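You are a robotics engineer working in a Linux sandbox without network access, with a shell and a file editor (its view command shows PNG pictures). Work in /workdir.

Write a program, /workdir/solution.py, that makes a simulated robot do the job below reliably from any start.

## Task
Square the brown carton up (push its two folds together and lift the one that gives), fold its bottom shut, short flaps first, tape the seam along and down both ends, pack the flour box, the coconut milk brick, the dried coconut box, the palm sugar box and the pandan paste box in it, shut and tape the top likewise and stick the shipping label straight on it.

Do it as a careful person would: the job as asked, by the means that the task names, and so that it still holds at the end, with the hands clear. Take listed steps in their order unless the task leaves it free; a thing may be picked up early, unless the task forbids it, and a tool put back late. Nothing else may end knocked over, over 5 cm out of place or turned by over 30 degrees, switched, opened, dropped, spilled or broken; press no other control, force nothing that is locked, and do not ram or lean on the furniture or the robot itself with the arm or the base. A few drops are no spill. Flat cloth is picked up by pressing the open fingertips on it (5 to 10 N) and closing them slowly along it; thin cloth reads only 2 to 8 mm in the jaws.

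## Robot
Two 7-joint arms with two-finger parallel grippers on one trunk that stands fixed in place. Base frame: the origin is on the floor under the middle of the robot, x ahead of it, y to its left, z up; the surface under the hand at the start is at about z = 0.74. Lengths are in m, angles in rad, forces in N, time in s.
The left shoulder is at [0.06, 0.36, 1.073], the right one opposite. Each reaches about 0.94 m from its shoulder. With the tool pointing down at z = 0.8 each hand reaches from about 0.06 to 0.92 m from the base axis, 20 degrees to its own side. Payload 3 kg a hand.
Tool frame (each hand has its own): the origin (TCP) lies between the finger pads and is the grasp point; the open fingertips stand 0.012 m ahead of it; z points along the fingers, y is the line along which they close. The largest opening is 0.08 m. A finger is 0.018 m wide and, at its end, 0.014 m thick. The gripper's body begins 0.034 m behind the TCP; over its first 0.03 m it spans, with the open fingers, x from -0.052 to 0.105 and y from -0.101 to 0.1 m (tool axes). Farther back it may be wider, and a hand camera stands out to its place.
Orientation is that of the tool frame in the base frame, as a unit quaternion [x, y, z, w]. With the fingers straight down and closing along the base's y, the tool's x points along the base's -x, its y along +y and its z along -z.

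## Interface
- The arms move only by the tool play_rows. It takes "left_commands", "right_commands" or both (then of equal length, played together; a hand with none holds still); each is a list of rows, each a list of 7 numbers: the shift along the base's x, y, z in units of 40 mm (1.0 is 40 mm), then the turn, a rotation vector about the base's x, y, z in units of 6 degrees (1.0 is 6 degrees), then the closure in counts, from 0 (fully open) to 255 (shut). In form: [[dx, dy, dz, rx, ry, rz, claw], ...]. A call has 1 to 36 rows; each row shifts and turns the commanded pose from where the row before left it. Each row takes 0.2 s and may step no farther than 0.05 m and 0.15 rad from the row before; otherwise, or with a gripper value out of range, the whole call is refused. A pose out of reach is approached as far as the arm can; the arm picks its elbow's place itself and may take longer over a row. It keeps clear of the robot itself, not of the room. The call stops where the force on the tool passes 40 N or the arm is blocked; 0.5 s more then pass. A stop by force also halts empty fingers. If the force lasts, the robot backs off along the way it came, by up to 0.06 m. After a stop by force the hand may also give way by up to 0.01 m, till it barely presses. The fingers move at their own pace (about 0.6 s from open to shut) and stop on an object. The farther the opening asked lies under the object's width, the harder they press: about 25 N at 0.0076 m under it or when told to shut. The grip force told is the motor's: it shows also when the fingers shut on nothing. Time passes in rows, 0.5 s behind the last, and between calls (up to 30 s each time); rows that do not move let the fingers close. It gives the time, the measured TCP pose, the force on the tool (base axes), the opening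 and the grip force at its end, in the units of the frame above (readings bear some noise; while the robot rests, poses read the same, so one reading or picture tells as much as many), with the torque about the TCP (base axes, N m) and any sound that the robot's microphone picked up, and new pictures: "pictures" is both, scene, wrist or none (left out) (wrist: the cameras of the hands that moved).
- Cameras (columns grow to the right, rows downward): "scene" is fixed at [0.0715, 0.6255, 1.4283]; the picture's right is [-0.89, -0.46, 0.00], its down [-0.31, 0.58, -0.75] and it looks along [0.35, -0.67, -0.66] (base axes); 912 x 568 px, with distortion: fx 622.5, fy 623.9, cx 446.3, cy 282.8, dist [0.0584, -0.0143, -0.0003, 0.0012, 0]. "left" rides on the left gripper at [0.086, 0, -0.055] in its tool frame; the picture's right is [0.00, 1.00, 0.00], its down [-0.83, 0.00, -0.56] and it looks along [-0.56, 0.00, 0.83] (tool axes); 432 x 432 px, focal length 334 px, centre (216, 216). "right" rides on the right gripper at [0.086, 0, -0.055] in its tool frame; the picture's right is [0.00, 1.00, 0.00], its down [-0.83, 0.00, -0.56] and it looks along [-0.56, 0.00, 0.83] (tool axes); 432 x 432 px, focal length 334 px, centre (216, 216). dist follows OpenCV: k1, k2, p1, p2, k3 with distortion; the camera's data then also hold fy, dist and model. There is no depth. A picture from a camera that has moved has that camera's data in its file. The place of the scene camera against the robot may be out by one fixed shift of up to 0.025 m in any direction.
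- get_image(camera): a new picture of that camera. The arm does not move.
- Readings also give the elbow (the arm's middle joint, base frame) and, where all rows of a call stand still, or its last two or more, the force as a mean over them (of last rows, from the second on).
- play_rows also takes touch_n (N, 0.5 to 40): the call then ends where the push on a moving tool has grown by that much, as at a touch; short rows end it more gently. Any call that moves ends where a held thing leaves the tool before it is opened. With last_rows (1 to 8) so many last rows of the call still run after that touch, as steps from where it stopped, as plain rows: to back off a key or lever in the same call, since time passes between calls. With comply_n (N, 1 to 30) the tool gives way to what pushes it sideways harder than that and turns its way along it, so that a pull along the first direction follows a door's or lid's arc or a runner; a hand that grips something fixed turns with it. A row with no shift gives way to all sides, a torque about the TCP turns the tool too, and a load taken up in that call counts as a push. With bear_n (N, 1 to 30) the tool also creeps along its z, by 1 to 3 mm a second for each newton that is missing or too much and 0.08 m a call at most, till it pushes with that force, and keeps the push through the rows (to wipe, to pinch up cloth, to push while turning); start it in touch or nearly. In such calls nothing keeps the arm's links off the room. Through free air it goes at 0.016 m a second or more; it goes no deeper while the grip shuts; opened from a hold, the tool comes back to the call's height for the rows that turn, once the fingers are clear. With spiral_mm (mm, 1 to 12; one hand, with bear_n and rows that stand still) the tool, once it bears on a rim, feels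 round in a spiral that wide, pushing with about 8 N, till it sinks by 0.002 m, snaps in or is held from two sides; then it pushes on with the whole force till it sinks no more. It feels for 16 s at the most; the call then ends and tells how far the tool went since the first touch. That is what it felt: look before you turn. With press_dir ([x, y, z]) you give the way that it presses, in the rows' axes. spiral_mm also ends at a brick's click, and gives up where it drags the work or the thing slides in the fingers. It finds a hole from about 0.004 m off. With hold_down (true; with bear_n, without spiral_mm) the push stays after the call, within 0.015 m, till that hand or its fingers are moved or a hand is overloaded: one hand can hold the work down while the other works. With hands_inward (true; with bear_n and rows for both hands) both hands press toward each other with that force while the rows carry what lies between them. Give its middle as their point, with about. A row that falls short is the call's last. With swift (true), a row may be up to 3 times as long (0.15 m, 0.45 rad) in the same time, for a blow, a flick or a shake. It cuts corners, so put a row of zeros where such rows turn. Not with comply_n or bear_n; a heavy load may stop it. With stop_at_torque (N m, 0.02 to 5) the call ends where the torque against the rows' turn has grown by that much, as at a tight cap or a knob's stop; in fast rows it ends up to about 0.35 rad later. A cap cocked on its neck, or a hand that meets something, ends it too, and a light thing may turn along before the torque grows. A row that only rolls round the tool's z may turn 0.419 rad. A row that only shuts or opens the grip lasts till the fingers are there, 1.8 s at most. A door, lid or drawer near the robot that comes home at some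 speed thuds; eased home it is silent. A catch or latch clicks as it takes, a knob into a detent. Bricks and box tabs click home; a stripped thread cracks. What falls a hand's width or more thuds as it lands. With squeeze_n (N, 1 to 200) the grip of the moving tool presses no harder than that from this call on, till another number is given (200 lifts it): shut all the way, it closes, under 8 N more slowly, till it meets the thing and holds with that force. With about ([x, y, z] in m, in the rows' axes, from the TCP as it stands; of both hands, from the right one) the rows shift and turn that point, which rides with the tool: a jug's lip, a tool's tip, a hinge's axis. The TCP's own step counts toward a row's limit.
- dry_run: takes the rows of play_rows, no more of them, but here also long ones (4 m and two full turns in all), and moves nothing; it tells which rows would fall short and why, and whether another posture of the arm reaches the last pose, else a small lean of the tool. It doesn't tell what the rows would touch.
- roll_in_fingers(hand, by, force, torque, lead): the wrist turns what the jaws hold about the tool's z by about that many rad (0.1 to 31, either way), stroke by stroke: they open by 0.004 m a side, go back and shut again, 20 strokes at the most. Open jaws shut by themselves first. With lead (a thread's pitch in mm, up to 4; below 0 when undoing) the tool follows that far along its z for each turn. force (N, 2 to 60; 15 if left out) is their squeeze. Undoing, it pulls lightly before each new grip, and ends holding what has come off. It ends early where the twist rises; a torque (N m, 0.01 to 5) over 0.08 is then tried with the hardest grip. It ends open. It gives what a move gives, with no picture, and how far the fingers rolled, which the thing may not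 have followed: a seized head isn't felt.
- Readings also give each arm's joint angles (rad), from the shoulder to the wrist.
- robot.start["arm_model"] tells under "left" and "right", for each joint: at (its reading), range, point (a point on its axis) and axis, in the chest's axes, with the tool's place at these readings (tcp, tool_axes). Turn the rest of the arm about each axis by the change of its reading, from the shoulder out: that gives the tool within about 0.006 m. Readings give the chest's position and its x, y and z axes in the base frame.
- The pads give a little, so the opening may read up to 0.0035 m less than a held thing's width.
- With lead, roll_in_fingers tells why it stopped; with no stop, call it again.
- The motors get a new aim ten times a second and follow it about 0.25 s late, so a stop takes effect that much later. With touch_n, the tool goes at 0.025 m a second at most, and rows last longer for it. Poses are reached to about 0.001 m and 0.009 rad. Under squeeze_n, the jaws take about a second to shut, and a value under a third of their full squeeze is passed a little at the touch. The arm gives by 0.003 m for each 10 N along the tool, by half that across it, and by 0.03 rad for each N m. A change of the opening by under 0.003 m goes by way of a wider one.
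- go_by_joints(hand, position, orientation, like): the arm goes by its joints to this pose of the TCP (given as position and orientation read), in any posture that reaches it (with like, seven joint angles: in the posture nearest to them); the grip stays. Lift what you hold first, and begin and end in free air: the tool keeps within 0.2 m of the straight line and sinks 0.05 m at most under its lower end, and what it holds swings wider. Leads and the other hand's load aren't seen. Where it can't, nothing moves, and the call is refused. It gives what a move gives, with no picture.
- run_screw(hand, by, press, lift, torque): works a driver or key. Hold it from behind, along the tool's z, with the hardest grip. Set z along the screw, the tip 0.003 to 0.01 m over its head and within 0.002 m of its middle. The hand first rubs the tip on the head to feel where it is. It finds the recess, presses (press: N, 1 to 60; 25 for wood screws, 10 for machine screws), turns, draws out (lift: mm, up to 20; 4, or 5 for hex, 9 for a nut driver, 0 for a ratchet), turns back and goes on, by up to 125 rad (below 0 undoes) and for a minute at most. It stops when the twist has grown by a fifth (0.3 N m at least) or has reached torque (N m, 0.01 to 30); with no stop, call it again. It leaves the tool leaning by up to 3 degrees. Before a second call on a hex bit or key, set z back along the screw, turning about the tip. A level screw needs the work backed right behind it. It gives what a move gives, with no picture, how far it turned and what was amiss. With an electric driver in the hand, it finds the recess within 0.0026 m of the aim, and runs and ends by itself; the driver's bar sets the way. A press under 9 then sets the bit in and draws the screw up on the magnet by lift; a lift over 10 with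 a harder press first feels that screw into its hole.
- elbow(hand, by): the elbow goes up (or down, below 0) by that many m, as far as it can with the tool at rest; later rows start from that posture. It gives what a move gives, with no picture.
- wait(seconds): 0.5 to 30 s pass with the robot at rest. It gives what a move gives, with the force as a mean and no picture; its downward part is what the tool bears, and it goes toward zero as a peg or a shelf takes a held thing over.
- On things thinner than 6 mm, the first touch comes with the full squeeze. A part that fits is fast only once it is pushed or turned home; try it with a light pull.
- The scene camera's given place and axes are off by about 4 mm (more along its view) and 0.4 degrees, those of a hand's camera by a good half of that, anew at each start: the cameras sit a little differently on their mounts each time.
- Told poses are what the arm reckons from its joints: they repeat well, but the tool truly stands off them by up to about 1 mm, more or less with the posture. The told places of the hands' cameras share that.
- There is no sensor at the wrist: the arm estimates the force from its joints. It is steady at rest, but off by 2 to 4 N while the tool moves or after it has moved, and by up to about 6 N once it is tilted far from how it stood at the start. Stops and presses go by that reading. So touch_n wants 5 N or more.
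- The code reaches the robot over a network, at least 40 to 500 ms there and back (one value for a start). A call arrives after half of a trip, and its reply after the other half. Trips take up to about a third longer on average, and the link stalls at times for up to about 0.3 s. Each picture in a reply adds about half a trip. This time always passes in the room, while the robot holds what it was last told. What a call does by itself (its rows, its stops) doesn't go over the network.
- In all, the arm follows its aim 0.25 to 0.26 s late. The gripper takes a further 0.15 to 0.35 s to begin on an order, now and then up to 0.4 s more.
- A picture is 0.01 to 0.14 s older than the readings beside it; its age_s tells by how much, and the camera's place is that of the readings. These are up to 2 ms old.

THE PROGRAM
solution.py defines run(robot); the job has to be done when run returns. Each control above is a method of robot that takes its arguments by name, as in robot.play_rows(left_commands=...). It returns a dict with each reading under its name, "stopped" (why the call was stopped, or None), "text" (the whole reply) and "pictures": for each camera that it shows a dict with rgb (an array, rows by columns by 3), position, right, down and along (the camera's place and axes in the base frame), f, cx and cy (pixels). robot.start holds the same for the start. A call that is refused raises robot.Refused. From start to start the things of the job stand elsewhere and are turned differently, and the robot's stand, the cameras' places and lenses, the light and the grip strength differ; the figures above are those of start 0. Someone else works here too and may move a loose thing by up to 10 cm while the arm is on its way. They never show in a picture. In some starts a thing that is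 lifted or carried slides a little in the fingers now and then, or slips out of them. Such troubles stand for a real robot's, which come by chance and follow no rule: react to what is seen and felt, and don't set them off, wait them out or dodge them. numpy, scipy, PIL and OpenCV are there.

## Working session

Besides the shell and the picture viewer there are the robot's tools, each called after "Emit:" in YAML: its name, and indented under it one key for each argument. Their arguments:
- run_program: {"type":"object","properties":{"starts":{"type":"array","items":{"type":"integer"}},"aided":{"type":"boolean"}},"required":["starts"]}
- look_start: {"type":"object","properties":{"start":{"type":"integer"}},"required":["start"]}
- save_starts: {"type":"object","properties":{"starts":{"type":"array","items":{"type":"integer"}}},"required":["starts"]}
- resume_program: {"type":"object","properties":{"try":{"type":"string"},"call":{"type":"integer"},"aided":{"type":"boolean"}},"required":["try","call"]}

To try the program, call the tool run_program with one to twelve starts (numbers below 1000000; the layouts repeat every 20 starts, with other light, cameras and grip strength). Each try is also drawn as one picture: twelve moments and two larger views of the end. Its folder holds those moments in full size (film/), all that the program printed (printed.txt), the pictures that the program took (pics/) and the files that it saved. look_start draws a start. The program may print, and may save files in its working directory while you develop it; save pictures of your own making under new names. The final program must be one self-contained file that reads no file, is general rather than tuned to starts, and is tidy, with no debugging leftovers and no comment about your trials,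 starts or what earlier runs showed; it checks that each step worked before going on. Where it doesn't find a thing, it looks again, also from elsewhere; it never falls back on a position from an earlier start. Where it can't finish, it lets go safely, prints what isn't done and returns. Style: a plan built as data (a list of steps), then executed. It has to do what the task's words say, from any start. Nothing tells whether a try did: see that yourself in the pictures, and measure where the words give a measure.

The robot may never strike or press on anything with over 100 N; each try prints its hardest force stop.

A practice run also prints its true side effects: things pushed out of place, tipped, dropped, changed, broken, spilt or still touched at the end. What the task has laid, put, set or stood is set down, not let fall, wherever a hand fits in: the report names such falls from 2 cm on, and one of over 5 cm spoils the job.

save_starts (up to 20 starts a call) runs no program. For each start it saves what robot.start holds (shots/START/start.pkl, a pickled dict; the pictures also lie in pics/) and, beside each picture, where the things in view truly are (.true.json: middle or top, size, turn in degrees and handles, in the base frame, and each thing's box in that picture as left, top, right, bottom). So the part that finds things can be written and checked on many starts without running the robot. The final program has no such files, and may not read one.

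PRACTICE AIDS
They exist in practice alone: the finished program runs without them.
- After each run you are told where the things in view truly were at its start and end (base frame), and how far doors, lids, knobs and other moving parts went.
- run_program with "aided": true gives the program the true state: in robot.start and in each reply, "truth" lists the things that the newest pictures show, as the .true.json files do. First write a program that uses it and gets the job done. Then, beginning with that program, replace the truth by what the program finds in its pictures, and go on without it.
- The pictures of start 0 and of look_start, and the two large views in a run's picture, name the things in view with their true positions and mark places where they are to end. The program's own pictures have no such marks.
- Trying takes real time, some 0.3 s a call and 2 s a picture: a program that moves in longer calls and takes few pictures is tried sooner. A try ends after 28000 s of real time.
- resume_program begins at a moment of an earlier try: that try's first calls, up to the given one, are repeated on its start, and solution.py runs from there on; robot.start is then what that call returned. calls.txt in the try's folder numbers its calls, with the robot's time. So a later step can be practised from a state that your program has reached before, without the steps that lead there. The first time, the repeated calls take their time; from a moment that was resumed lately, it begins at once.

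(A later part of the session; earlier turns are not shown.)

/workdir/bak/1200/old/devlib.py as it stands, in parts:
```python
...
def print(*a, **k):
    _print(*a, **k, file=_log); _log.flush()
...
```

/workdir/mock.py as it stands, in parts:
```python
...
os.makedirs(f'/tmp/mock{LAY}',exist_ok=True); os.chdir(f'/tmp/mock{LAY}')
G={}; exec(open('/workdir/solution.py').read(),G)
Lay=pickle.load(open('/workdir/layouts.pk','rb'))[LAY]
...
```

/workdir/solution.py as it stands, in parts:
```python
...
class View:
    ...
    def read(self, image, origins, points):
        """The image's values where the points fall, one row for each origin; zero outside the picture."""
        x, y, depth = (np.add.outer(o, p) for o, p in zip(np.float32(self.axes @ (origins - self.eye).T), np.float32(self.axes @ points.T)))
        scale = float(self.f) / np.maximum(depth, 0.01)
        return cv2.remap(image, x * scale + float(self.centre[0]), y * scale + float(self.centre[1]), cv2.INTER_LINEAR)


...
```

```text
truly, at the start (base frame, m): brown carton middle [0.433, -0.05, 0.742], turned -90.0 degrees; flour box middle [0.314, 0.239, 0.76], turned -96.0 degrees; brown carton inside top [0.388, -0.05, 0.828], turned -90.0 degrees; coconut milk brick middle [0.622, 0.135, 0.758], turned 12.0 degrees; dried coconut box middle [0.621, -0.005, 0.759], turned -92.0 degrees; palm sugar box middle [0.613, -0.292, 0.757], turned 107.0 degrees; pandan paste box middle [0.458, 0.262, 0.757], turned -138.0 degrees; shipping label middle [0.553, 0.24, 0.815], turned -90.0 degrees; carton leaflet middle [0.782, -0.135, 0.873], turned -90.0 degrees; brown carton back top flap middle [0.527, -0.22, 0.752], turned to 0.0 degrees (shut 90.0, open 0.0); label feeder middle [0.579, 0.24, 0.777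], turned -90.0 degrees; brown carton back wall middle [0.433, -0.22, 0.752], turned to 178.0 degrees (shut 90.0, open 0.0); brown carton front top flap middle [0.527, -0.05, 0.742], turned to 0.0 degrees (shut 90.0, open 0.0); wooden pusher middle [0.453, 0.375, 0.781], turned -90.0 degrees; brown carton left top flap middle [0.523, -0.015, 0.749], turned to 0.0 degrees (shut 90.0, open 0.0); red tape gun middle [0.462, -0.476, 0.769], turned 10.0 degrees
truly, at the end (base frame, m): brown carton middle [0.504, -0.057, 0.792], turned -47.0 degrees; flour box middle [0.317, 0.242, 0.76], turned -97.0 degrees; coconut milk brick middle [0.622, 0.135, 0.758], turned 12.0 degrees; shipping label middle [0.478, -0.095, 0.845], turned -137.0 degrees; brown carton back top flap middle [0.409, -0.147, 0.843], turned to 89.9 degrees (shut 90.0, open 0.0); brown carton right top flap middle [0.494, -0.174, 0.839], turned to 89.9 degrees (shut 90.0, open 0.0); brown carton back wall middle [0.377, -0.176, 0.793], turned to 90.1 degrees (shut 90.0, open 0.0); brown carton right wall middle [0.524, -0.206, 0.792], turned to 89.9 degrees (shut 90.0, open 0.0); red tape gun middle [0.462, -0.473, 0.769], turned 12.0 degrees; brown carton front top flap middle [0.472, -0.087, 0.843], turned to 90.2 degrees (shut 90.0, open 0.0); wooden pusher middle [0.453, 0.375, 0.781], turned -90.0 degrees; brown carton left top flap middle [0.387, -0.059, 0.839], turned to 89.9 degrees (shut 90.0, open 0.0); brown carton back bottom flap middle [0.409, -0.147, 0.742], turned to 90.0 degrees (shut 90.0, open 0.0); crank handle middle [0.34, 0.426, 0.753], turned 0.0 degrees; label feeder middle [0.579, 0.24, 0.777], turned -90.0 degrees; brown carton left wall middle [0.357, -0.028, 0.792], turned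 to 89.9 degrees (shut 90.0, open 0.0)
truly, parts that move: brown carton back top flap turns from 90 (shut) to 0 (open) degrees: 0 at the start, 0 to 90.3 on the way, 89.9 at the end; brown carton back wall turns from 90 (shut) to 0 (open) degrees: 178 at the start, 46.9 to 178 on the way, 90.1 at the end; brown carton front top flap turns from 90 (shut) to 0 (open) degrees: 0 at the start, -0.8 to 90.3 on the way, 90.2 at the end; brown carton left top flap turns from 90 (shut) to 0 (open) degrees: 0 at the start, 0 to 104.9 on the way, 89.9 at the end; brown carton back bottom flap turns from 90 (shut) to 0 (open) degrees: 0 at the start, 0 to 90.3 on the way, 90 at the end; brown carton left wall turns from 90 (shut) to 0 (open) degrees: 2 at the start, 2 to 133.1 on the way, 89.9 at the end; brown carton front bottom flap turns from 90 (shut) to 0 (open) degrees: 0 at the start, 0 to 90.3 on the way, 90 at the end; brown carton left bottom flap turns from 90 (shut) to 0 (open) degrees: 0 at the start, 0 to 111.6 on the way, 89.7 at the end
pack the flour box: stopped in row 7 (left hand): the held thing left the tool
pack the coconut milk brick: something is in the way of the coconut milk brick
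pack the palm sugar box: the palm sugar box is not in the carton
fold the long top flaps: the left hand cannot get there

start 5: the program ran to its end; ended at 1492 s after 536 calls; force stops 0; side effects: none; picture: runs/068_start5/film.png
truly, at the start (base frame, m): brown carton middle [0.533, 0.0, 0.742], turned -90.0 degrees; flour box middle [0.493, 0.22, 0.76], turned 167.0 degrees; brown carton inside top [0.488, 0.0, 0.828], turned -90.0 degrees; coconut milk brick middle [0.47, 0.333, 0.758], turned -83.0 degrees; dried coconut box middle [0.721, 0.045, 0.759], turned -92.0 degrees; palm sugar box middle [0.729, -0.176, 0.757], turned 72.0 degrees; pandan paste box middle [0.602, 0.15, 0.757], turned -180.0 degrees; shipping label middle [0.653, 0.29, 0.815], turned -90.0 degrees; wooden pusher middle [0.553, 0.425, 0.781], turned -90.0 degrees; label feeder middle [0.679, 0.29, 0.777], turned -90.0 degrees; crank handle middle [0.44, 0.476, 0.753], turned 0.0 degrees; brown carton back wall middle [0.533, -0.17, 0.752], turned to 178.0 degrees (shut 90.0, open 0.0); brown carton back top flap middle [0.627, -0.17, 0.752], turned to 0.0 degrees (shut 90.0, open 0.0); brown carton right wall middle [0.533, -0.205, 0.745], turned to 2.0 degrees (shut 90.0, open 0.0); brown carton back bottom flap middle [0.439, -0.17, 0.752], turned to 0.0 degrees (shut 90.0, open 0.0); brown carton right top flap middle [0.623, -0.205, 0.745], turned to -0.0 degrees (shut 90.0, open 0.0)
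truly, at the end (base frame, m): brown carton middle [0.539, -0.064, 0.792], turned -49.0 degrees; palm sugar box middle [0.729, -0.176, 0.757], turned 72.0 degrees; shipping label middle [0.513, -0.095, 0.845], turned -138.0 degrees; red tape gun middle [0.563, -0.42, 0.769], turned 11.0 degrees; brown carton right top flap middle [0.526, -0.18, 0.839], turned to 89.9 degrees (shut 90.0, open 0.0); brown carton back top flap middle [0.441, -0.15, 0.843], turned to 89.8 degrees (shut 90.0, open 0.0); brown carton back wall middle [0.409, -0.179, 0.792], turned to 90.1 degrees (shut 90.0, open 0.0); brown carton right wall middle [0.554, -0.213, 0.792], turned to 89.9 degrees (shut 90.0, open 0.0); brown carton front top flap middle [0.507, -0.092, 0.843], turned to 90.2 degrees (shut 90.0, open 0.0); red checked napkin middle [0.555, -0.664, 0.763], its own corners [[0.555, -0.569, 0.741], [0.655, -0.627, 0.741], [0.585, -0.714, 0.744], [0.465, -0.648, 0.741]], 19% lying open; brown carton left top flap middle [0.422, -0.062, 0.839], turned to 89.9 degrees (shut 90.0, open 0.0)
truly, parts that move: brown carton back wall turns from 90 (shut) to 0 (open) degrees: 178 at the start, 47.2 to 178 on the way, 90.1 at the end; brown carton back top flap turns from 90 (shut) to 0 (open) degrees: 0 at the start, 0 to 90.3 on the way, 89.8 at the end; brown carton right wall turns from 90 (shut) to 0 (open) degrees: 2 at the start, 2 to 132.8 on the way, 89.9 at the end; brown carton back bottom flap turns from 90 (shut) to 0 (open) degrees: 0 at the start, 0 to 90.3 on the way, 90 at the end; brown carton right top flap turns from 90 (shut) to 0 (open) degrees: -0 at the start, -1.5 to 104 on the way, 89.9 at the end; brown carton left bottom flap turns from 90 (shut) to 0 (open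) degrees: 0 at the start, 0 to 113 on the way, 89.7 at the end; brown carton right bottom flap turns from 90 (shut) to 0 (open) degrees: -0 at the start, -0 to 109.1 on the way, 89.7 at the end; brown carton left top flap turns from 90 (shut) to 0 (open) degrees: 0 at the start, 0 to 103.8 on the way, 89.9 at the end
tape the bottom: the tape has not stuck all along
pack the dried coconut box: something is in the way of the dried coconut box
pack the dried coconut box: the right hand cannot get there
pack the palm sugar box: stopped in row 2 (right hand): the arm was blocked (forearm on something outside)

start 8: the program ran to its end; ended at 143 s after 64 calls; force stops 3, the hardest at 46 N; side effects: none; picture: runs/068_start8/film.png
truly, at the start (base frame, m): brown carton middle [0.583, -0.1, 0.742], turned -90.0 degrees; flour box middle [0.577, 0.158, 0.76], turned 115.0 degrees; brown carton inside top [0.538, -0.1, 0.828], turned -90.0 degrees; coconut milk brick middle [0.461, 0.242, 0.758], turned 30.0 degrees; dried coconut box middle [0.771, -0.055, 0.759], turned -92.0 degrees; palm sugar box middle [0.771, -0.295, 0.757], turned -87.0 degrees; pandan paste box middle [0.711, 0.087, 0.757], turned -15.0 degrees; shipping label middle [0.703, 0.19, 0.815], turned -90.0 degrees; brown carton back bottom flap middle [0.489, -0.27, 0.752], turned to 0.0 degrees (shut 90.0, open 0.0); brown carton right bottom flap middle [0.493, -0.305, 0.745], turned to -0.0 degrees (shut 90.0, open 0.0); brown carton back wall middle [0.583, -0.27, 0.752], turned to 178.0 degrees (shut 90.0, open 0.0); label feeder middle [0.729, 0.19, 0.777], turned -90.0 degrees; wooden pusher middle [0.603, 0.325, 0.781], turned -90.0 degrees; brown carton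 right wall middle [0.583, -0.305, 0.745], turned to 2.0 degrees (shut 90.0, open 0.0); brown carton back top flap middle [0.677, -0.27, 0.752], turned to 0.0 degrees (shut 90.0, open 0.0); brown carton right top flap middle [0.673, -0.305, 0.745], turned to -0.0 degrees (shut 90.0, open 0.0)
truly, at the end (base frame, m): brown carton middle [0.588, -0.044, 0.742], turned -90.0 degrees; flour box middle [0.577, 0.158, 0.76], turned 115.0 degrees; brown carton inside top [0.543, -0.044, 0.829], turned -90.0 degrees; coconut milk brick middle [0.461, 0.242, 0.758], turned 30.0 degrees; dried coconut box middle [0.771, -0.055, 0.759], turned -92.0 degrees; palm sugar box middle [0.771, -0.295, 0.757], turned -87.0 degrees; pandan paste box middle [0.711, 0.095, 0.757], turned -9.0 degrees; crank handle middle [0.49, 0.376, 0.753], turned 0.0 degrees; thumb nut middle [0.463, 0.473, 0.754], turned 90.0 degrees; wooden pusher middle [0.603, 0.325, 0.781], turned -90.0 degrees; brown carton right bottom flap middle [0.497, -0.249, 0.745], turned to -0.0 degrees (shut 90.0, open 0.0); thumb nut middle [0.463, 0.535, 0.754], turned 90.0 degrees; red tape gun middle [0.612, -0.526, 0.769], turned 10.0 degrees; brown carton back bottom flap middle [0.493, -0.214, 0.751], turned to 0.4 degrees (shut 90.0, open 0.0); brown carton right wall middle [0.587, -0.25, 0.745], turned to 2.0 degrees (shut 90.0, open 0.0); brown carton back wall middle [0.587, -0.214, 0.752], turned to 178.0 degrees (shut 90.0, open 0.0)
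truly, parts that move: brown carton back bottom flap turns from 90 (shut) to 0 (open) degrees: 0 at the start, 0 to 0.4 on the way, 0.4 at the end; brown carton right bottom flap turns from 90 (shut) to 0 (open) degrees: -0 at the start, -0.1 to -0 on the way, -0 at the end; brown carton back wall turns from 90 (shut) to 0 (open) degrees: 178 at the start, 177.9 to 178 on the way, 178 at the end; brown carton right wall turns from 90 (shut) to 0 (open) degrees: 2 at the start, 2 to 2.1 on the way, 2 at the end; brown carton back top flap turns from 90 (shut) to 0 (open) degrees: 0 at the start, 0 to 0.4 on the way, 0.4 at the end; brown carton right top flap turns from 90 (shut) to 0 (open) degrees: -0 at the start, -0 to -0 on the way, -0 at the end; brown carton left bottom flap turns from 90 (shut) to 0 (open) degrees: 0 at the start, 0 to 0.4 on the way, 0.3 at the end; brown carton front bottom flap turns from 90 (shut) to 0 (open) degrees: 0 at the start, 0 to 0 on the way, -0 at the end
push the folds together: stopped in row 13 (right hand): the force on the tool passed its limit at 46 N (the readings are from after the stop)
push the folds together: stopped in row 12 (right hand): the force on the tool passed its limit at 44 N (the readings are from after the stop)
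push the folds together: stopped in row 13 (right hand): the force on the tool passed its limit at 46 N (the readings are from after the stop)

start 9: the program ran to its end; ended at 1319 s after 493 calls; force stops 0; side effects: kit flour was dropped, not set down; pandan paste box was let fall 3 cm into its place; picture: runs/068_start9/film.png
truly, at the start (base frame, m): brown carton middle [0.456, -0.053, 0.742], turned -80.0 degrees; flour box middle [0.497, 0.225, 0.76], turned -72.0 degrees; brown carton inside top [0.412, -0.06, 0.828], turned -80.0 degrees; coconut milk brick middle [0.385, 0.15, 0.758], turned 106.0 degrees; dried coconut box middle [0.651, 0.03, 0.759], turned 95.0 degrees; palm sugar box middle [0.682, -0.292, 0.757], turned -72.0 degrees; pandan paste box middle [0.609, 0.131, 0.757], turned -15.0 degrees; shipping label middle [0.61, 0.242, 0.815], turned -85.0 degrees; brown carton back top flap middle [0.576, -0.205, 0.752], turned to 0.0 degrees (shut 90.0, open 0.0); brown carton right top flap middle [0.578, -0.24, 0.745], turned to -0.0 degrees (shut 90.0, open 0.0); brown carton back wall middle [0.484, -0.22, 0.752], turned to 178.0 degrees (shut 90.0, open 0.0); brown carton right wall middle [0.49, -0.255, 0.745], turned to 2.0 degrees (shut 90.0, open 0.0); label feeder middle [0.636, 0.244, 0.777], turned -85.0 degrees; carton leaflet middle [0.832, -0.135, 0.873], turned -90.0 degrees; brown carton front top flap middle [0.548, -0.037, 0.742], turned to 0.0 degrees (shut 90.0, open 0.0); wooden pusher middle [0.503, 0.375, 0.781], turned -90.0 degrees
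truly, at the end (base frame, m): brown carton middle [0.536, -0.056, 0.792], turned -49.0 degrees; flour box middle [0.498, 0.157, 0.76], turned -93.0 degrees; coconut milk brick middle [0.376, 0.095, 0.758], turned 108.0 degrees; dried coconut box middle [0.648, 0.029, 0.759], turned 95.0 degrees; shipping label middle [0.508, -0.085, 0.845], turned -138.0 degrees; wooden pusher middle [0.503, 0.375, 0.781], turned -90.0 degrees; crank handle middle [0.39, 0.426, 0.753], turned 0.0 degrees; red tape gun middle [0.548, -0.447, 0.769], turned 4.0 degrees; brown carton right top flap middle [0.523, -0.172, 0.839], turned to 89.9 degrees (shut 90.0, open 0.0); brown carton back top flap middle [0.438, -0.141, 0.843], turned to 89.9 degrees (shut 90.0, open 0.0); thumb nut middle [0.363, 0.523, 0.754], turned 90.0 degrees; brown carton back wall middle [0.405, -0.17, 0.793], turned to 90.1 degrees (shut 90.0, open 0.0); brown carton right wall middle [0.551, -0.204, 0.792], turned to 89.9 degrees (shut 90.0, open 0.0); label feeder middle [0.636, 0.244, 0.777], turned -85.0 degrees; brown carton front top flap middle [0.504, -0.084, 0.843], turned to 90.2 degrees (shut 90.0, open 0.0); brown carton left top flap middle [0.419, -0.053, 0.839], turned to 89.9 degrees (shut 90.0, open 0.0)
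truly, parts that move: brown carton back top flap turns from 90 (shut) to 0 (open) degrees: 0 at the start, 0 to 90.3 on the way, 89.9 at the end; brown carton right top flap turns from 90 (shut) to 0 (open) degrees: -0 at the start, -0 to 108.8 on the way, 89.9 at the end; brown carton back wall turns from 90 (shut) to 0 (open) degrees: 178 at the start, 47.2 to 178 on the way, 90.1 at the end; brown carton right wall turns from 90 (shut) to 0 (open) degrees: 2 at the start, 2 to 132.8 on the way, 89.9 at the end; brown carton front top flap turns from 90 (shut) to 0 (open) degrees: 0 at the start, -1.1 to 90.3 on the way, 90.2 at the end; brown carton back bottom flap turns from 90 (shut) to 0 (open) degrees: 0 at the start, -2.4 to 90.3 on the way, 89.9 at the end; brown carton front bottom flap turns from 90 (shut) to 0 (open) degrees: 0 at the start, -2 to 90.3 on the way, 90 at the end; brown carton left bottom flap turns from 90 (shut) to 0 (open) degrees: 0 at the start, 0 to 111.9 on the way, 89.7 at the end
pack the flour box: stopped in row 11 (left hand): the held thing left the tool
pack the coconut milk brick: the fingers have missed the coconut milk brick
pack the dried coconut box: stopped in row 3 (right hand): the held thing left the tool
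pack the palm sugar box: stopped in row 25 (right hand): the held thing left the tool
tape the top: the tape does not catch

start 10: the program ran to its end; ended at 560 s after 188 calls; force stops 3, the hardest at 40 N; side effects: none; picture: runs/068_start10/film.png
truly, at the start (base frame, m): brown carton middle [0.382, -0.046, 0.742], turned -79.0 degrees; flour box middle [0.351, 0.126, 0.76], turned 179.0 degrees; brown carton inside top [0.338, -0.055, 0.828], turned -79.0 degrees; coconut milk brick middle [0.302, 0.239, 0.758], turned -61.0 degrees; dried coconut box middle [0.591, 0.019, 0.759], turned -94.0 degrees; palm sugar box middle [0.633, -0.125, 0.757], turned -95.0 degrees; pandan paste box middle [0.496, 0.25, 0.757], turned -80.0 degrees; shipping label middle [0.58, 0.18, 0.815], turned -100.0 degrees; brown carton back top flap middle [0.507, -0.194, 0.752], turned to 0.0 degrees (shut 90.0, open 0.0); brown carton back wall middle [0.415, -0.212, 0.752], turned to 178.0 degrees (shut 90.0, open 0.0); brown carton front top flap middle [0.474, -0.027, 0.742], turned to 0.0 degrees (shut 90.0, open 0.0); brown carton left top flap middle [0.463, 0.006, 0.749], turned to 0.0 degrees (shut 90.0, open 0.0); brown carton left wall middle [0.375, -0.011, 0.749], turned to 2.0 degrees (shut 90.0, open 0.0); label feeder middle [0.605, 0.176, 0.777], turned -100.0 degrees; brown carton back bottom flap middle [0.323, -0.231, 0.752], turned to 0.0 degrees (shut 90.0, open 0.0); brown carton front bottom flap middle [0.29, -0.064, 0.742], turned to 0.0 degrees (shut 90.0, open 0.0)
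truly, at the end (base frame, m): brown carton middle [0.418, -0.101, 0.742], turned -90.0 degrees; flour box middle [0.348, 0.139, 0.76], turned -172.0 degrees; brown carton inside top [0.373, -0.101, 0.828], turned -90.0 degrees; coconut milk brick middle [0.302, 0.239, 0.758], turned -61.0 degrees; dried coconut box middle [0.591, 0.019, 0.759], turned -94.0 degrees; palm sugar box middle [0.633, -0.125, 0.757], turned -95.0 degrees; pandan paste box middle [0.496, 0.25, 0.757], turned -80.0 degrees; wooden pusher middle [0.453, 0.375, 0.781], turned -90.0 degrees; brown carton right wall middle [0.417, -0.223, 0.829], turned to 89.9 degrees (shut 90.0, open 0.0); red tape gun middle [0.491, -0.45, 0.769], turned 17.0 degrees; brown carton right top flap middle [0.507, -0.223, 0.828], turned to 0.0 degrees (shut 90.0, open 0.0); brown carton right bottom flap middle [0.371, -0.179, 0.829], turned to 89.8 degrees (shut 90.0, open 0.0); brown carton back wall middle [0.418, -0.101, 0.915], turned to 90.1 degrees (shut 90.0, open 0.0); brown carton back top flap middle [0.512, -0.101, 0.915], turned to 1.0 degrees (shut 90.0, open 0.0); brown carton back bottom flap middle [0.367, -0.101, 0.872], turned to 90.1 degrees (shut 90.0, open 0.0); label feeder middle [0.605, 0.176, 0.777], turned -100.0 degrees
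truly, parts that move: brown carton back top flap turns from 90 (shut) to 0 (open) degrees: 0 at the start, -0.3 to 5.8 on the way, 1 at the end; brown carton back wall turns from 90 (shut) to 0 (open) degrees: 178 at the start, 47.2 to 178 on the way, 90.1 at the end; brown carton front top flap turns from 90 (shut) to 0 (open) degrees: 0 at the start, -0.4 to 2.6 on the way, 0.5 at the end; brown carton left top flap turns from 90 (shut) to 0 (open) degrees: 0 at the start, 0 to 0 on the way, -0 at the end; brown carton left wall turns from 90 (shut) to 0 (open) degrees: 2 at the start, 2 to 132.8 on the way, 89.9 at the end; brown carton back bottom flap turns from 90 (shut) to 0 (open) degrees: 0 at the start, 0 to 90.3 on the way, 90.1 at the end; brown carton front bottom flap turns from 90 (shut) to 0 (open) degrees: 0 at the start, 0 to 90.3 on the way, 90.1 at the end; brown carton left bottom flap turns from 90 (shut) to 0 (open) degrees: 0 at the start, 0 to 111 on the way, 89.8 at the end
turn it top up: stopped in row 23 (left hand): the force on the tool passed its limit at 40 N (the readings are from after the stop)
turn it top up: stopped in row 23 (left hand): the force on the tool passed its limit at 40 N (the readings are from after the stop)
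turn it top up: stopped in row 23 (left hand): the force on the tool passed its limit at 40 N (the readings are from after the stop)

start 15: the program ran to its end; ended at 1046 s after 377 calls; force stops 3, the hardest at 44 N; side effects: none; picture: runs/068_start15/film.png
truly, at the start (base frame, m): brown carton middle [0.422, 0.001, 0.742], turned -88.0 degrees; flour box middle [0.41, 0.194, 0.76], turned -149.0 degrees; brown carton inside top [0.378, -0.001, 0.828], turned -88.0 degrees; coconut milk brick middle [0.4, 0.323, 0.758], turned -96.0 degrees; dried coconut box middle [0.61, 0.089, 0.759], turned -82.0 degrees; palm sugar box middle [0.668, -0.136, 0.757], turned -88.0 degrees; pandan paste box middle [0.599, 0.252, 0.757], turned 89.0 degrees; shipping label middle [0.688, 0.222, 0.815], turned -88.0 degrees; brown carton back top flap middle [0.522, -0.166, 0.752], turned to 0.0 degrees (shut 90.0, open 0.0); wooden pusher middle [0.503, 0.425, 0.781], turned -90.0 degrees; brown carton right top flap middle [0.519, -0.201, 0.745], turned to -0.0 degrees (shut 90.0, open 0.0); carton leaflet middle [0.822, -0.096, 0.873], turned -91.0 degrees; brown carton front top flap middle [0.516, 0.004, 0.742], turned to 0.0 degrees (shut 90.0, open 0.0); brown carton back wall middle [0.428, -0.169, 0.752], turned to 178.0 degrees (shut 90.0, open 0.0); brown carton left top flap middle [0.511, 0.039, 0.749], turned to 0.0 degrees (shut 90.0, open 0.0); brown carton right wall middle [0.429, -0.204, 0.745], turned to 2.0 degrees (shut 90.0, open 0.0)
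truly, at the end (base frame, m): brown carton middle [0.514, -0.089, 0.792], turned -72.0 degrees; coconut milk brick middle [0.476, -0.187, 0.765], turned -162.0 degrees; palm sugar box middle [0.668, -0.136, 0.757], turned -88.0 degrees; pandan paste box middle [0.438, -0.116, 0.798], turned 24.0 degrees; shipping label middle [0.688, 0.222, 0.815], turned -88.0 degrees; red tape gun middle [0.488, -0.379, 0.769], turned 11.0 degrees; brown carton right top flap middle [0.456, -0.19, 0.841], turned to 87.1 degrees (shut 90.0, open 0.0); wooden pusher middle [0.503, 0.425, 0.781], turned -90.0 degrees; brown carton right wall middle [0.468, -0.231, 0.792], turned to 89.9 degrees (shut 90.0, open 0.0); brown carton back top flap middle [0.375, -0.133, 0.876], turned to 39.8 degrees (shut 90.0, open 0.0); crank handle middle [0.391, 0.476, 0.753], turned 0.0 degrees; brown carton front top flap middle [0.484, -0.099, 0.872], turned to 47.6 degrees (shut 90.0, open 0.0); thumb nut middle [0.363, 0.573, 0.754], turned 90.0 degrees; brown carton back wall middle [0.349, -0.141, 0.792], turned to 90.1 degrees (shut 90.0, open 0.0); brown carton right bottom flap middle [0.456, -0.19, 0.745], turned to 89.7 degrees (shut 90.0, open 0.0); red checked napkin middle [0.505, -0.664, 0.763], its own corners [[0.505, -0.57, 0.741], [0.605, -0.627, 0.741], [0.534, -0.714, 0.744], [0.414, -0.649, 0.741]], 19% lying open
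truly, parts that move: brown carton back top flap turns from 90 (shut) to 0 (open) degrees: 0 at the start, 0 to 85.1 on the way, 39.8 at the end; brown carton right top flap turns from 90 (shut) to 0 (open) degrees: -0 at the start, -1.5 to 106.9 on the way, 87.1 at the end; brown carton front top flap turns from 90 (shut) to 0 (open) degrees: 0 at the start, -1.8 to 84.7 on the way, 47.6 at the end; brown carton back wall turns from 90 (shut) to 0 (open) degrees: 178 at the start, 46.9 to 178 on the way, 90.1 at the end; brown carton left top flap turns from 90 (shut) to 0 (open) degrees: 0 at the start, 0 to 103.8 on the way, 87.1 at the end; brown carton right wall turns from 90 (shut) to 0 (open) degrees: 2 at the start, 2 to 133.1 on the way, 89.9 at the end; brown carton back bottom flap turns from 90 (shut) to 0 (open) degrees: 0 at the start, 0 to 90.3 on the way, 90 at the end; brown carton left wall turns from 90 (shut) to 0 (open) degrees: 2 at the start, 2 to 133.1 on the way, 89.9 at the end
pack the palm sugar box: stopped in row 9 (right hand): the arm was blocked (forearm on something outside)
swing it round for the gun: stopped in row 3 (left hand): the force on the tool passed its limit at 44 N (the readings are from after the stop)
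swing it round for the gun: stopped in row 17 (right hand): the force on the tool passed its limit at 40 N (the readings are from after the stop)
swing it round for the gun: stopped in row 17 (right hand): the force on the tool passed its limit at 40 N (the readings are from after the stop)

start 19: the program ran to its end; ended at 1460 s after 514 calls; force stops 0; side effects: none; picture: runs/068_start19/film.png
truly, at the start (base frame, m): brown carton middle [0.428, -0.069, 0.742], turned -78.0 degrees; flour box middle [0.382, 0.12, 0.76], turned 167.0 degrees; brown carton inside top [0.384, -0.078, 0.828], turned -78.0 degrees; coconut milk brick middle [0.344, 0.301, 0.758], turned -98.0 degrees; dried coconut box middle [0.618, 0.044, 0.759], turned 98.0 degrees; palm sugar box middle [0.639, -0.223, 0.757], turned 92.0 degrees; pandan paste box middle [0.47, 0.244, 0.757], turned 116.0 degrees; shipping label middle [0.575, 0.264, 0.815], turned -104.0 degrees; label feeder middle [0.6, 0.257, 0.777], turned -104.0 degrees; wooden pusher middle [0.453, 0.375, 0.781], turned -90.0 degrees; brown carton back top flap middle [0.555, -0.215, 0.752], turned to 0.0 degrees (shut 90.0, open 0.0); carton leaflet middle [0.779, -0.113, 0.873], turned -90.0 degrees; brown carton back wall middle [0.464, -0.235, 0.752], turned to 178.0 degrees (shut 90.0, open 0.0); red tape gun middle [0.494, -0.42, 0.769], turned 9.0 degrees; crank handle middle [0.34, 0.426, 0.753], turned 0.0 degrees; grater frame middle [0.523, 0.61, 0.812], turned -90.0 degrees
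truly, at the end (base frame, m): brown carton middle [0.504, -0.061, 0.792], turned -47.0 degrees; palm sugar box middle [0.64, -0.223, 0.757], turned 92.0 degrees; shipping label middle [0.477, -0.096, 0.845], turned -137.0 degrees; brown carton back top flap middle [0.408, -0.149, 0.843], turned to 89.8 degrees (shut 90.0, open 0.0); brown carton right top flap middle [0.493, -0.177, 0.839], turned to 89.9 degrees (shut 90.0, open 0.0); brown carton back wall middle [0.376, -0.178, 0.792], turned to 90.1 degrees (shut 90.0, open 0.0); brown carton right wall middle [0.522, -0.209, 0.792], turned to 89.9 degrees (shut 90.0, open 0.0); red tape gun middle [0.5, -0.434, 0.769], turned 8.0 degrees; brown carton front top flap middle [0.472, -0.09, 0.843], turned to 90.2 degrees (shut 90.0, open 0.0); brown carton left top flap middle [0.387, -0.062, 0.839], turned to 89.9 degrees (shut 90.0, open 0.0); label feeder middle [0.6, 0.258, 0.777], turned -104.0 degrees; brown carton left wall middle [0.358, -0.03, 0.792], turned to 89.9 degrees (shut 90.0, open 0.0); thumb nut middle [0.313, 0.523, 0.754], turned 90.0 degrees; thumb nut middle [0.313, 0.585, 0.754], turned 90.0 degrees
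truly, parts that move: brown carton back top flap turns from 90 (shut) to 0 (open) degrees: 0 at the start, 0 to 90.3 on the way, 89.8 at the end; brown carton back wall turns from 90 (shut) to 0 (open) degrees: 178 at the start, 47 to 178 on the way, 90.1 at the end; brown carton left wall turns from 90 (shut) to 0 (open) degrees: 2 at the start, 2 to 133 on the way, 89.9 at the end; brown carton left bottom flap turns from 90 (shut) to 0 (open) degrees: 0 at the start, 0 to 110.4 on the way, 89.7 at the end; brown carton front bottom flap turns from 90 (shut) to 0 (open) degrees: 0 at the start, 0 to 90.3 on the way, 90 at the end; brown carton back bottom flap turns from 90 (shut) to 0 (open) degrees: 0 at the start, 0 to 90.3 on the way, 90 at the end; brown carton left top flap turns from 90 (shut) to 0 (open) degrees: 0 at the start, 0 to 103.8 on the way, 89.9 at the end; brown carton front top flap turns from 90 (shut) to 0 (open) degrees: 0 at the start, -0.6 to 90.3 on the way, 90.2 at the end
tape the bottom: the tape has not stuck all along
pack the palm sugar box: the fingers have missed the palm sugar box
```

```bash
cd /workdir && cat > tb <<'EOF'
#!/usr/bin/env python3
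import sys,re,glob
L=open('/workdir/solution.py').read().split('\n')
for d in sorted(glob.glob(f'/workdir/runs/{sys.argv[1]}*'),key=lambda d:int(d.split('start')[1])):
    if len(sys.argv)>2 and d.split('start')[1] not in sys.argv[2:]: continue
    G=open(d+'/log.txt').read().split('\n'); st=''; print('==',d.split('_')[1])
    for i,l in enumerate(G):
        m=re.match(r'(\d+) ',l)
        if m: st=m.group(1)
        if l.startswith('TROUBLE'):
            fs=[f for f in re.findall(r"'(\w+:\d+)'",l) if f.split(':')[0] not in ('path','go','by','both','require','travel','look','pack','tape')][-2:]
            why=l.split('] ',1)[1]; why=re.sub(r'the force on the tool passed its limit at| \(the readings.*|stopped in |the ','',why)[:60]
            if G[i-1].startswith('SHORT'): why=re.sub(r'.*\(row (\d+): ','r\\1 ',G[i-1])[:75].replace('the ','')
            print(' ',st,','.join(fs),why,re.sub(r'\s*\[trouble\]','',G[i+1]))
EOF
chmod +x tb; cp solution.py bak/sol068.py; ./tb 068
```

```text
== start0
  19 fold_long_flaps:1041 r7 arm would meet other arm; short by 0.018 m and 0.0 rad)']  #329 |L 397 -101 953 F -0 0 -0 w80 |R 496 -145 863 F -3 1 11 w0
== start1
  2 set_square:933 carton does not stay square  #32 |L 409 63 1040 F 2 -0 1 w46 |R 323 -206 1029 F 1 -2 1 w80
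  7 put_gun_back:1122 r4 arm can't take that pose from this posture; short by 0.006 m and 0.0  #156 |L 490 302 1081 F 1 1 1 w0 |R 399 -420 843 F 1 -1 -1 w50 j4:0.07
  21 put_gun_back:1118 r1 arm would meet robot's body; short by 0.005 m and 0.0 rad)"]  #422 |L 484 296 1081 F 0 1 1 w0 |R 402 -420 854 F -0 2 -3 w22 j4:0.01
  21 put_gun_back:1117 r3 arm would meet robot's body; short by 0.006 m and 0.0 rad)"]  #430 |L 400 330 1080 F 1 -0 1 w8 |R 403 -418 859 F 1 -1 -5 w22 j4:0.05
  21 put_gun_back:1117 r3 arm would meet robot's body; short by 0.006 m and 0.0 rad)"]  #438 |L 400 330 1080 F -0 -0 1 w16 |R 404 -419 861 F -2 -0 -3 w22 j4:0.05
== start2
  4 fold_short_flaps:1015 row 2 (right hand):  44 N  #51 |L 499 1 952 F 1 4 8 w30 |R 480 -199 950 F -2 -5 8 w30
  7 run_tape:1209 r10 arm would meet other arm; short by 0.006 m and 0.0 rad)']  #142 |L 548 -123 942 F 1 -1 20 w0 |R 313 63 1142 F -1 -2 -5 w22
  13 take_box:1328 row 4 (left hand): held thing left tool; commanded pose is n  #233 |L 405 231 804 F -0 -0 0 w32 |R 421 -420 1080 F -2 2 -0 w80
  14 take_box:1323 something is in way of dried coconut box  #253 |L 400 330 1080 F -0 1 2 w80 |R 673 18 797 F -2 1 -1 w68
  16 take_box:1328 row 4 (left hand): held thing left tool; commanded pose is n  #321 |L 525 169 801 F 0 1 1 w20 |R 420 -422 1080 F -1 -0 -0 w80
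== start3
  12 stow:1348 row 7 (left hand): held thing left tool; commanded pose is n  #183 |L 313 240 998 F -0 -1 -0 w37 j4:0.09 |R 421 -422 1080 F -0 0 2 w80
  13 take_box:1323 something is in way of coconut milk brick  #205 |L 622 135 824 F 1 -1 2 w68 |R 420 -419 1080 F 1 -0 -0 w80
  15  palm sugar box is not in carton  #275 |L 399 332 1079 F -0 -0 0 w80 |R 404 -160 1085 F 2 0 -1 w80
  19 fold_long_flaps:1041 r7 arm would meet other arm; short by 0.014 m and 0.0 rad)']  #336 |L 400 -100 958 F -0 -0 -0 w80 |R 496 -146 863 F -5 1 11 w0
== start5
  7  tape has not stuck all along  #136 |L 392 -15 1141 F 0 -1 1 w80 |R 568 -226 1142 F -2 -1 0 w80
  14 take_box:1323 something is in way of dried coconut box  #306 |L 400 330 1078 F 0 0 2 w80 |R 722 44 796 F -1 -1 1 w68 j7:0.10
  14 take_box:1318 r4 joint 1 at its end (1 is at shoulder); short by 0.008 m and 0.07 rad  #325 |L 400 330 1080 F 1 -1 1 w80 |R 663 -11 909 F -1 -0 1 w68 j1:0.00
  15 take_box:1322 row 2 (right hand): arm was blocked (forearm on something ou  #363 |L 399 330 1080 F 1 -1 1 w80 |R 737 -172 802 F -1 0 0 w66
== start8
  1 push_folds_together:891 row 13 (right hand):  46 N  #16 |L 585 50 754 F 0 1 -2 w46 |R 585 -357 872 F 0 0 -2 w46
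  1 push_folds_together:891 row 12 (right hand):  44 N  #36 |L 587 68 754 F 0 -0 -2 w46 |R 585 -341 867 F -2 1 -0 w46
  1 push_folds_together:891 row 13 (right hand):  46 N  #56 |L 588 86 754 F -0 -1 -0 w46 |R 585 -322 869 F -3 1 -0 w46
== start9
  12 stow:1348 row 11 (left hand): held thing left tool; commanded pose is   #195 |L 495 145 1014 F 3 0 0 w44 |R 419 -422 1077 F -1 -0 0 w80 thud
  13 take_box:1326 fingers have missed coconut milk brick  #217 |L 384 149 774 F 1 -1 1 w0 |R 419 -420 1079 F -1 0 0 w80
  14 stow:1348 row 3 (right hand): held thing left tool; commanded pose is   #242 |L 399 330 1081 F 0 -1 2 w80 |R 652 30 864 F -1 -0 1 w42
  15 stow:1352 row 25 (right hand): held thing left tool; commanded pose is  #271 |L 400 330 1080 F 0 -0 0 w80 |R 493 -143 890 F -1 -1 -0 w46
  21 run_tape:1183 tape does not catch  #385 |L 428 -67 857 F -2 4 17 w79 |R 670 -345 954 F 7 -7 -6 w23 j7:0.15
== start10
  10 move_carton:971 row 23 (left hand):  40 N  #156 |L 450 51 901 F 2 2 -1 w30 |R 450 -254 900 F 1 -2 3 w30
  10 move_carton:971 row 23 (left hand):  40 N  #168 |L 450 48 899 F 1 1 -1 w30 |R 449 -255 902 F 0 -1 3 w30
  10 move_carton:971 row 23 (left hand):  40 N  #180 |L 452 53 903 F 3 1 0 w30 |R 449 -252 901 F 1 0 3 w30
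== start15
  15 take_box:1322 row 9 (right hand): arm was blocked (forearm on something ou  #269 |L 400 330 1078 F -1 -1 1 w80 |R 668 -137 793 F 1 2 -2 w65
  20 swing_for_gun:1091,move_carton:985 row 3 (left hand):  44 N  #342 |L 393 4 856 F -2 -1 1 w27 |R 569 -201 844 F 2 2 0 w30
  20 swing_for_gun:1091,move_carton:971 row 17 (right hand):  40 N  #357 |L 386 27 827 F -1 1 0 w30 |R 476 -259 828 F 1 2 0 w30
  20 swing_for_gun:1091,move_carton:971 row 17 (right hand):  40 N  #369 |L 385 27 826 F -1 0 1 w30 |R 476 -261 827 F 3 2 2 w30
== start19
  7  tape has not stuck all along  #135 |L 352 -19 1141 F -0 1 -1 w80 |R 530 -220 1141 F -1 0 0 w80
  15 take_box:1326 fingers have missed palm sugar box  #342 |L 402 331 1079 F -2 -0 0 w80 |R 638 -222 768 F -0 1 0 w58
```

```bash
cd /workdir; for s in 2 3 9; do echo "== $s"; sed -n '/^12 pack/,/^17 /p' runs/068_start$s/log.txt | grep -E "variant|gripped|TROUBLE|^1[2-6]| z [0-9]+ \(" | grep -v "carton 0" | sed 's/TROUBLE.*\] stopped in/T/; s/; the comm.*//; s/|[LR] 4[0-2][0-9] \(33\|-42\|-41\)[0-9] 10[78][0-9] F [-0-9 ]* w80//; s/  */ /g; s/pack the//; s/#[0-9]* t=.*//' | tr '\n' ';' | sed 's/;\(1[2-6]\) /\n\1/g' | cut -c1-520; echo; done
```

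```text
== 2
12  flour box ; flour box 1.06 @ 397 138 -5 err -2.1 0.8 0.3 z 20 (s34); variant left -5 0 8 [0, 0] 20; [gripped] #209 |L 401 139 776 F -2 2 3 w53 ; flour box 0.95 @ 429 -88 0 err -2.7 0.2 0.3 z 27 (s36)
13 coconut milk brick ; coconut m 1.08 @ 406 231 -1 err -2.5 0.7 0.3 z 18 (s37); variant left -1 0 8 [0, 0] 47; [gripped] #232 |L 406 230 774 F -0 -1 0 w50 ;T row 4 (left hand): the held thing left the tool; coconut m 0.55 @ 410 -94 0 err 3.3 -323.8 1.3 z 18 (s40)
14 dried coconut box ; dried coc 1.21 @ 673 17 71 err -0.4 0.5 -0.1 z 19 (s41); variant right 71 6 8 [0, 0] 9;TROUBLE ['pack:1393', 'take_box:1323', 'require:581'] something is in the way of the dried coconut box; dried coc 0.48 @ 421 -86 0 err -214.3 -149.0 -64.6 z 19 (s44); dried coc 1.00 @ 634 65 65 err -0.8 1.5 -0.1 z 19 (s45); dried coc 1.28 @ 633 62 65 err -2.2 -0.9 -0.1 z 19 (s46); variant left 65 0 8 [0, 0] 18; [gripped] #277 |L 634 62 776 F 2 0 1 w55 ; dried coc 1.28 @ 436 -171 0 err -2.5 -0.6 0.1 z 23 (s4
15 palm sugar box ; palm suga 0.93 @ 684 -122 76 err -1.1 0.6 0.7 z 17 (s49); variant right 76 12 1 [0, 0] 8; [gripped] #296 |R 684 -124 772 F -2 -1 1 w55; palm suga 0.68 @ 416 -181 -1 err -16.5 15.0 0.9 z 58 (s51)
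16 pandan paste box ; pandan pa 0.89 @ 524 169 -59 err -1.4 0.8 -0.4 z 17 (s52); variant left -59 -12 8 [0, 0] 11; [gripped] #320 |L 525 169 771 F -1 -0 1 w32 ;T row 4 (left hand): the held thing left the tool; pandan pa 0.44 @ 406 -73 3 err -127.4 -243.5 64.1 z 17 (s55); pandan pa 0.90 @ 531 171 -61 err -2.0 1.4 -0.3 z 17 (s56); variant left 119 12 8 [0, 0] 12; [gripped] #342 |L 531 172 773 F 1 1 2 w32 ; pandan pa 0.93 @ 427 -136 3 err -2.8 -4.9 1.1 z 54 (s58);

== 3
12  flour box ; flour box 1.03 @ 314 239 83 err -0.4 -0.4 -0.6 z 20 (s30); variant left 83 0 8 [0, 0] 38; [gripped] #181 |L 313 241 778 F -1 0 2 w53 j4:0.08 ;T row 7 (left hand): the held thing left the tool; flour box 0.51 @ 421 -101 0 err 104.3 -343.5 -82.6 z 20 (s33)
13 coconut milk brick ; coconut m 1.16 @ 622 135 11 err -0.1 -0.3 -0.6 z 18 (s36); variant left 11 -6 8 [0, 0.006] -6;TROUBLE ['pack:1393', 'take_box:1323', 'require:581'] something is in the way of the coconut milk brick; coconut m 0.53 @ 386 -110 -90 err -236.2 -245.4 78.4 z 18 (s39)
14 dried coconut box ; dried coc 1.30 @ 620 -4 88 err -0.5 1.1 0.0 z 19 (s44); variant right 88 6 14 [0, 0] 9; [gripped] #241 |L 399 332 1079 F -0 1 -0 w80 |R 620 -4 775 F 1 1 1 w56; dried coc 1.06 @ 424 -158 -2 err 1.5 0.7 -0.5 z 23 (s46)
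15 palm sugar box ; palm suga 0.84 @ 613 -291 -73 err -0.2 1.0 -0.2 z 17 (s47); variant right -73 -6 14 [0, 0] 10; [gripped] #259 |L 399 332 1079 F 0 1 -0 w80 |R 613 -292 771 F 1 1 0 w53; palm suga 0.43 @ 407 -219 91 err -15.7 33.7 -88.6 z 24 (s49);TROUBLE ['pack:1395', 'require:581'] the palm sugar box is not in the carton; palm suga 0.67 @ 424 -252 0 err 0.9 1.3 0.3 z 24 (s52)
16 pandan paste box ; pandan pa 0.93 @ 458 262 42 err -0.2 0.1 0.0 z 17 (s53); variant left 42 12 1 [-0.014, 0.006] 9; [gripped] #296 |L 447 253 779 F 1 -1 0 w31 ; pandan pa 0.80 @ 434 -156 0 err 0.7 -0.1 0.3 z 59 (s55);

== 9
12  flour box ; flour box 1.03 @ 497 225 -72 err -0.2 0.1 -0.2 z 20 (s34); variant left 108 12 8 [0, 0] 7; [gripped] #193 |L 496 227 776 F 1 0 2 w56 ;T row 11 (left hand): the held thing left the tool; flour box 0.53 @ 425 -170 90 err -72.6 -327.2 3.4 z 20 (s37)
13 coconut milk brick ; coconut m 1.10 @ 384 150 -74 err -0.7 -0.1 -0.0 z 18 (s38); variant left -74 0 8 [0, 0] 80; [gripped] #217 |L 384 149 774 F 1 -1 1 w0 ;TROUBLE ['pack:1393', 'take_box:1326', 'require:581'] the fingers have missed the coconut milk brick; coconut m 0.55 @ 436 -135 1 err 60.3 -229.6 72.6 z 18 (s41)
14 dried coconut box ; dried coc 1.29 @ 650 29 -85 err -1.2 -1.4 -0.2 z 19 (s42); variant right 95 -6 8 [0, 0] 14; [gripped] #240 |R 651 29 775 F -1 0 -0 w56;T row 3 (right hand): the held thing left the tool; dried coc 0.50 @ 451 -145 -0 err -197.2 -173.8 84.9 z 19 (s45)
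15 palm sugar box ; palm suga 1.05 @ 682 -293 -71 err -0.1 -1.2 0.8 z 17 (s46); palm suga 1.11 @ 682 -293 -72 err -0.1 -1.2 0.0 z 17 (s47); variant right -72 -12 8 [0, 0] 2; [gripped] #266 |R 683 -294 773 F 1 -0 0 w55;T row 25 (right hand): the held thing left the tool; palm suga 1.09 @ 503 -133 -5 err -0.1 -2.6 0.2 z 22 (s51)
16 pandan paste box ; pandan pa 1.02 @ 609 130 -15 err 0.2 -0.7 -0.4 z 17 (s56); variant left -15 -12 8 [0, 0] 6; [gripped] #307 |L 610 130 772 F -0 0 4 w33 ; pandan pa 0.57 @ 468 -166 1 err -13.4 -0.9 -0.4 z 56 (s58);
```

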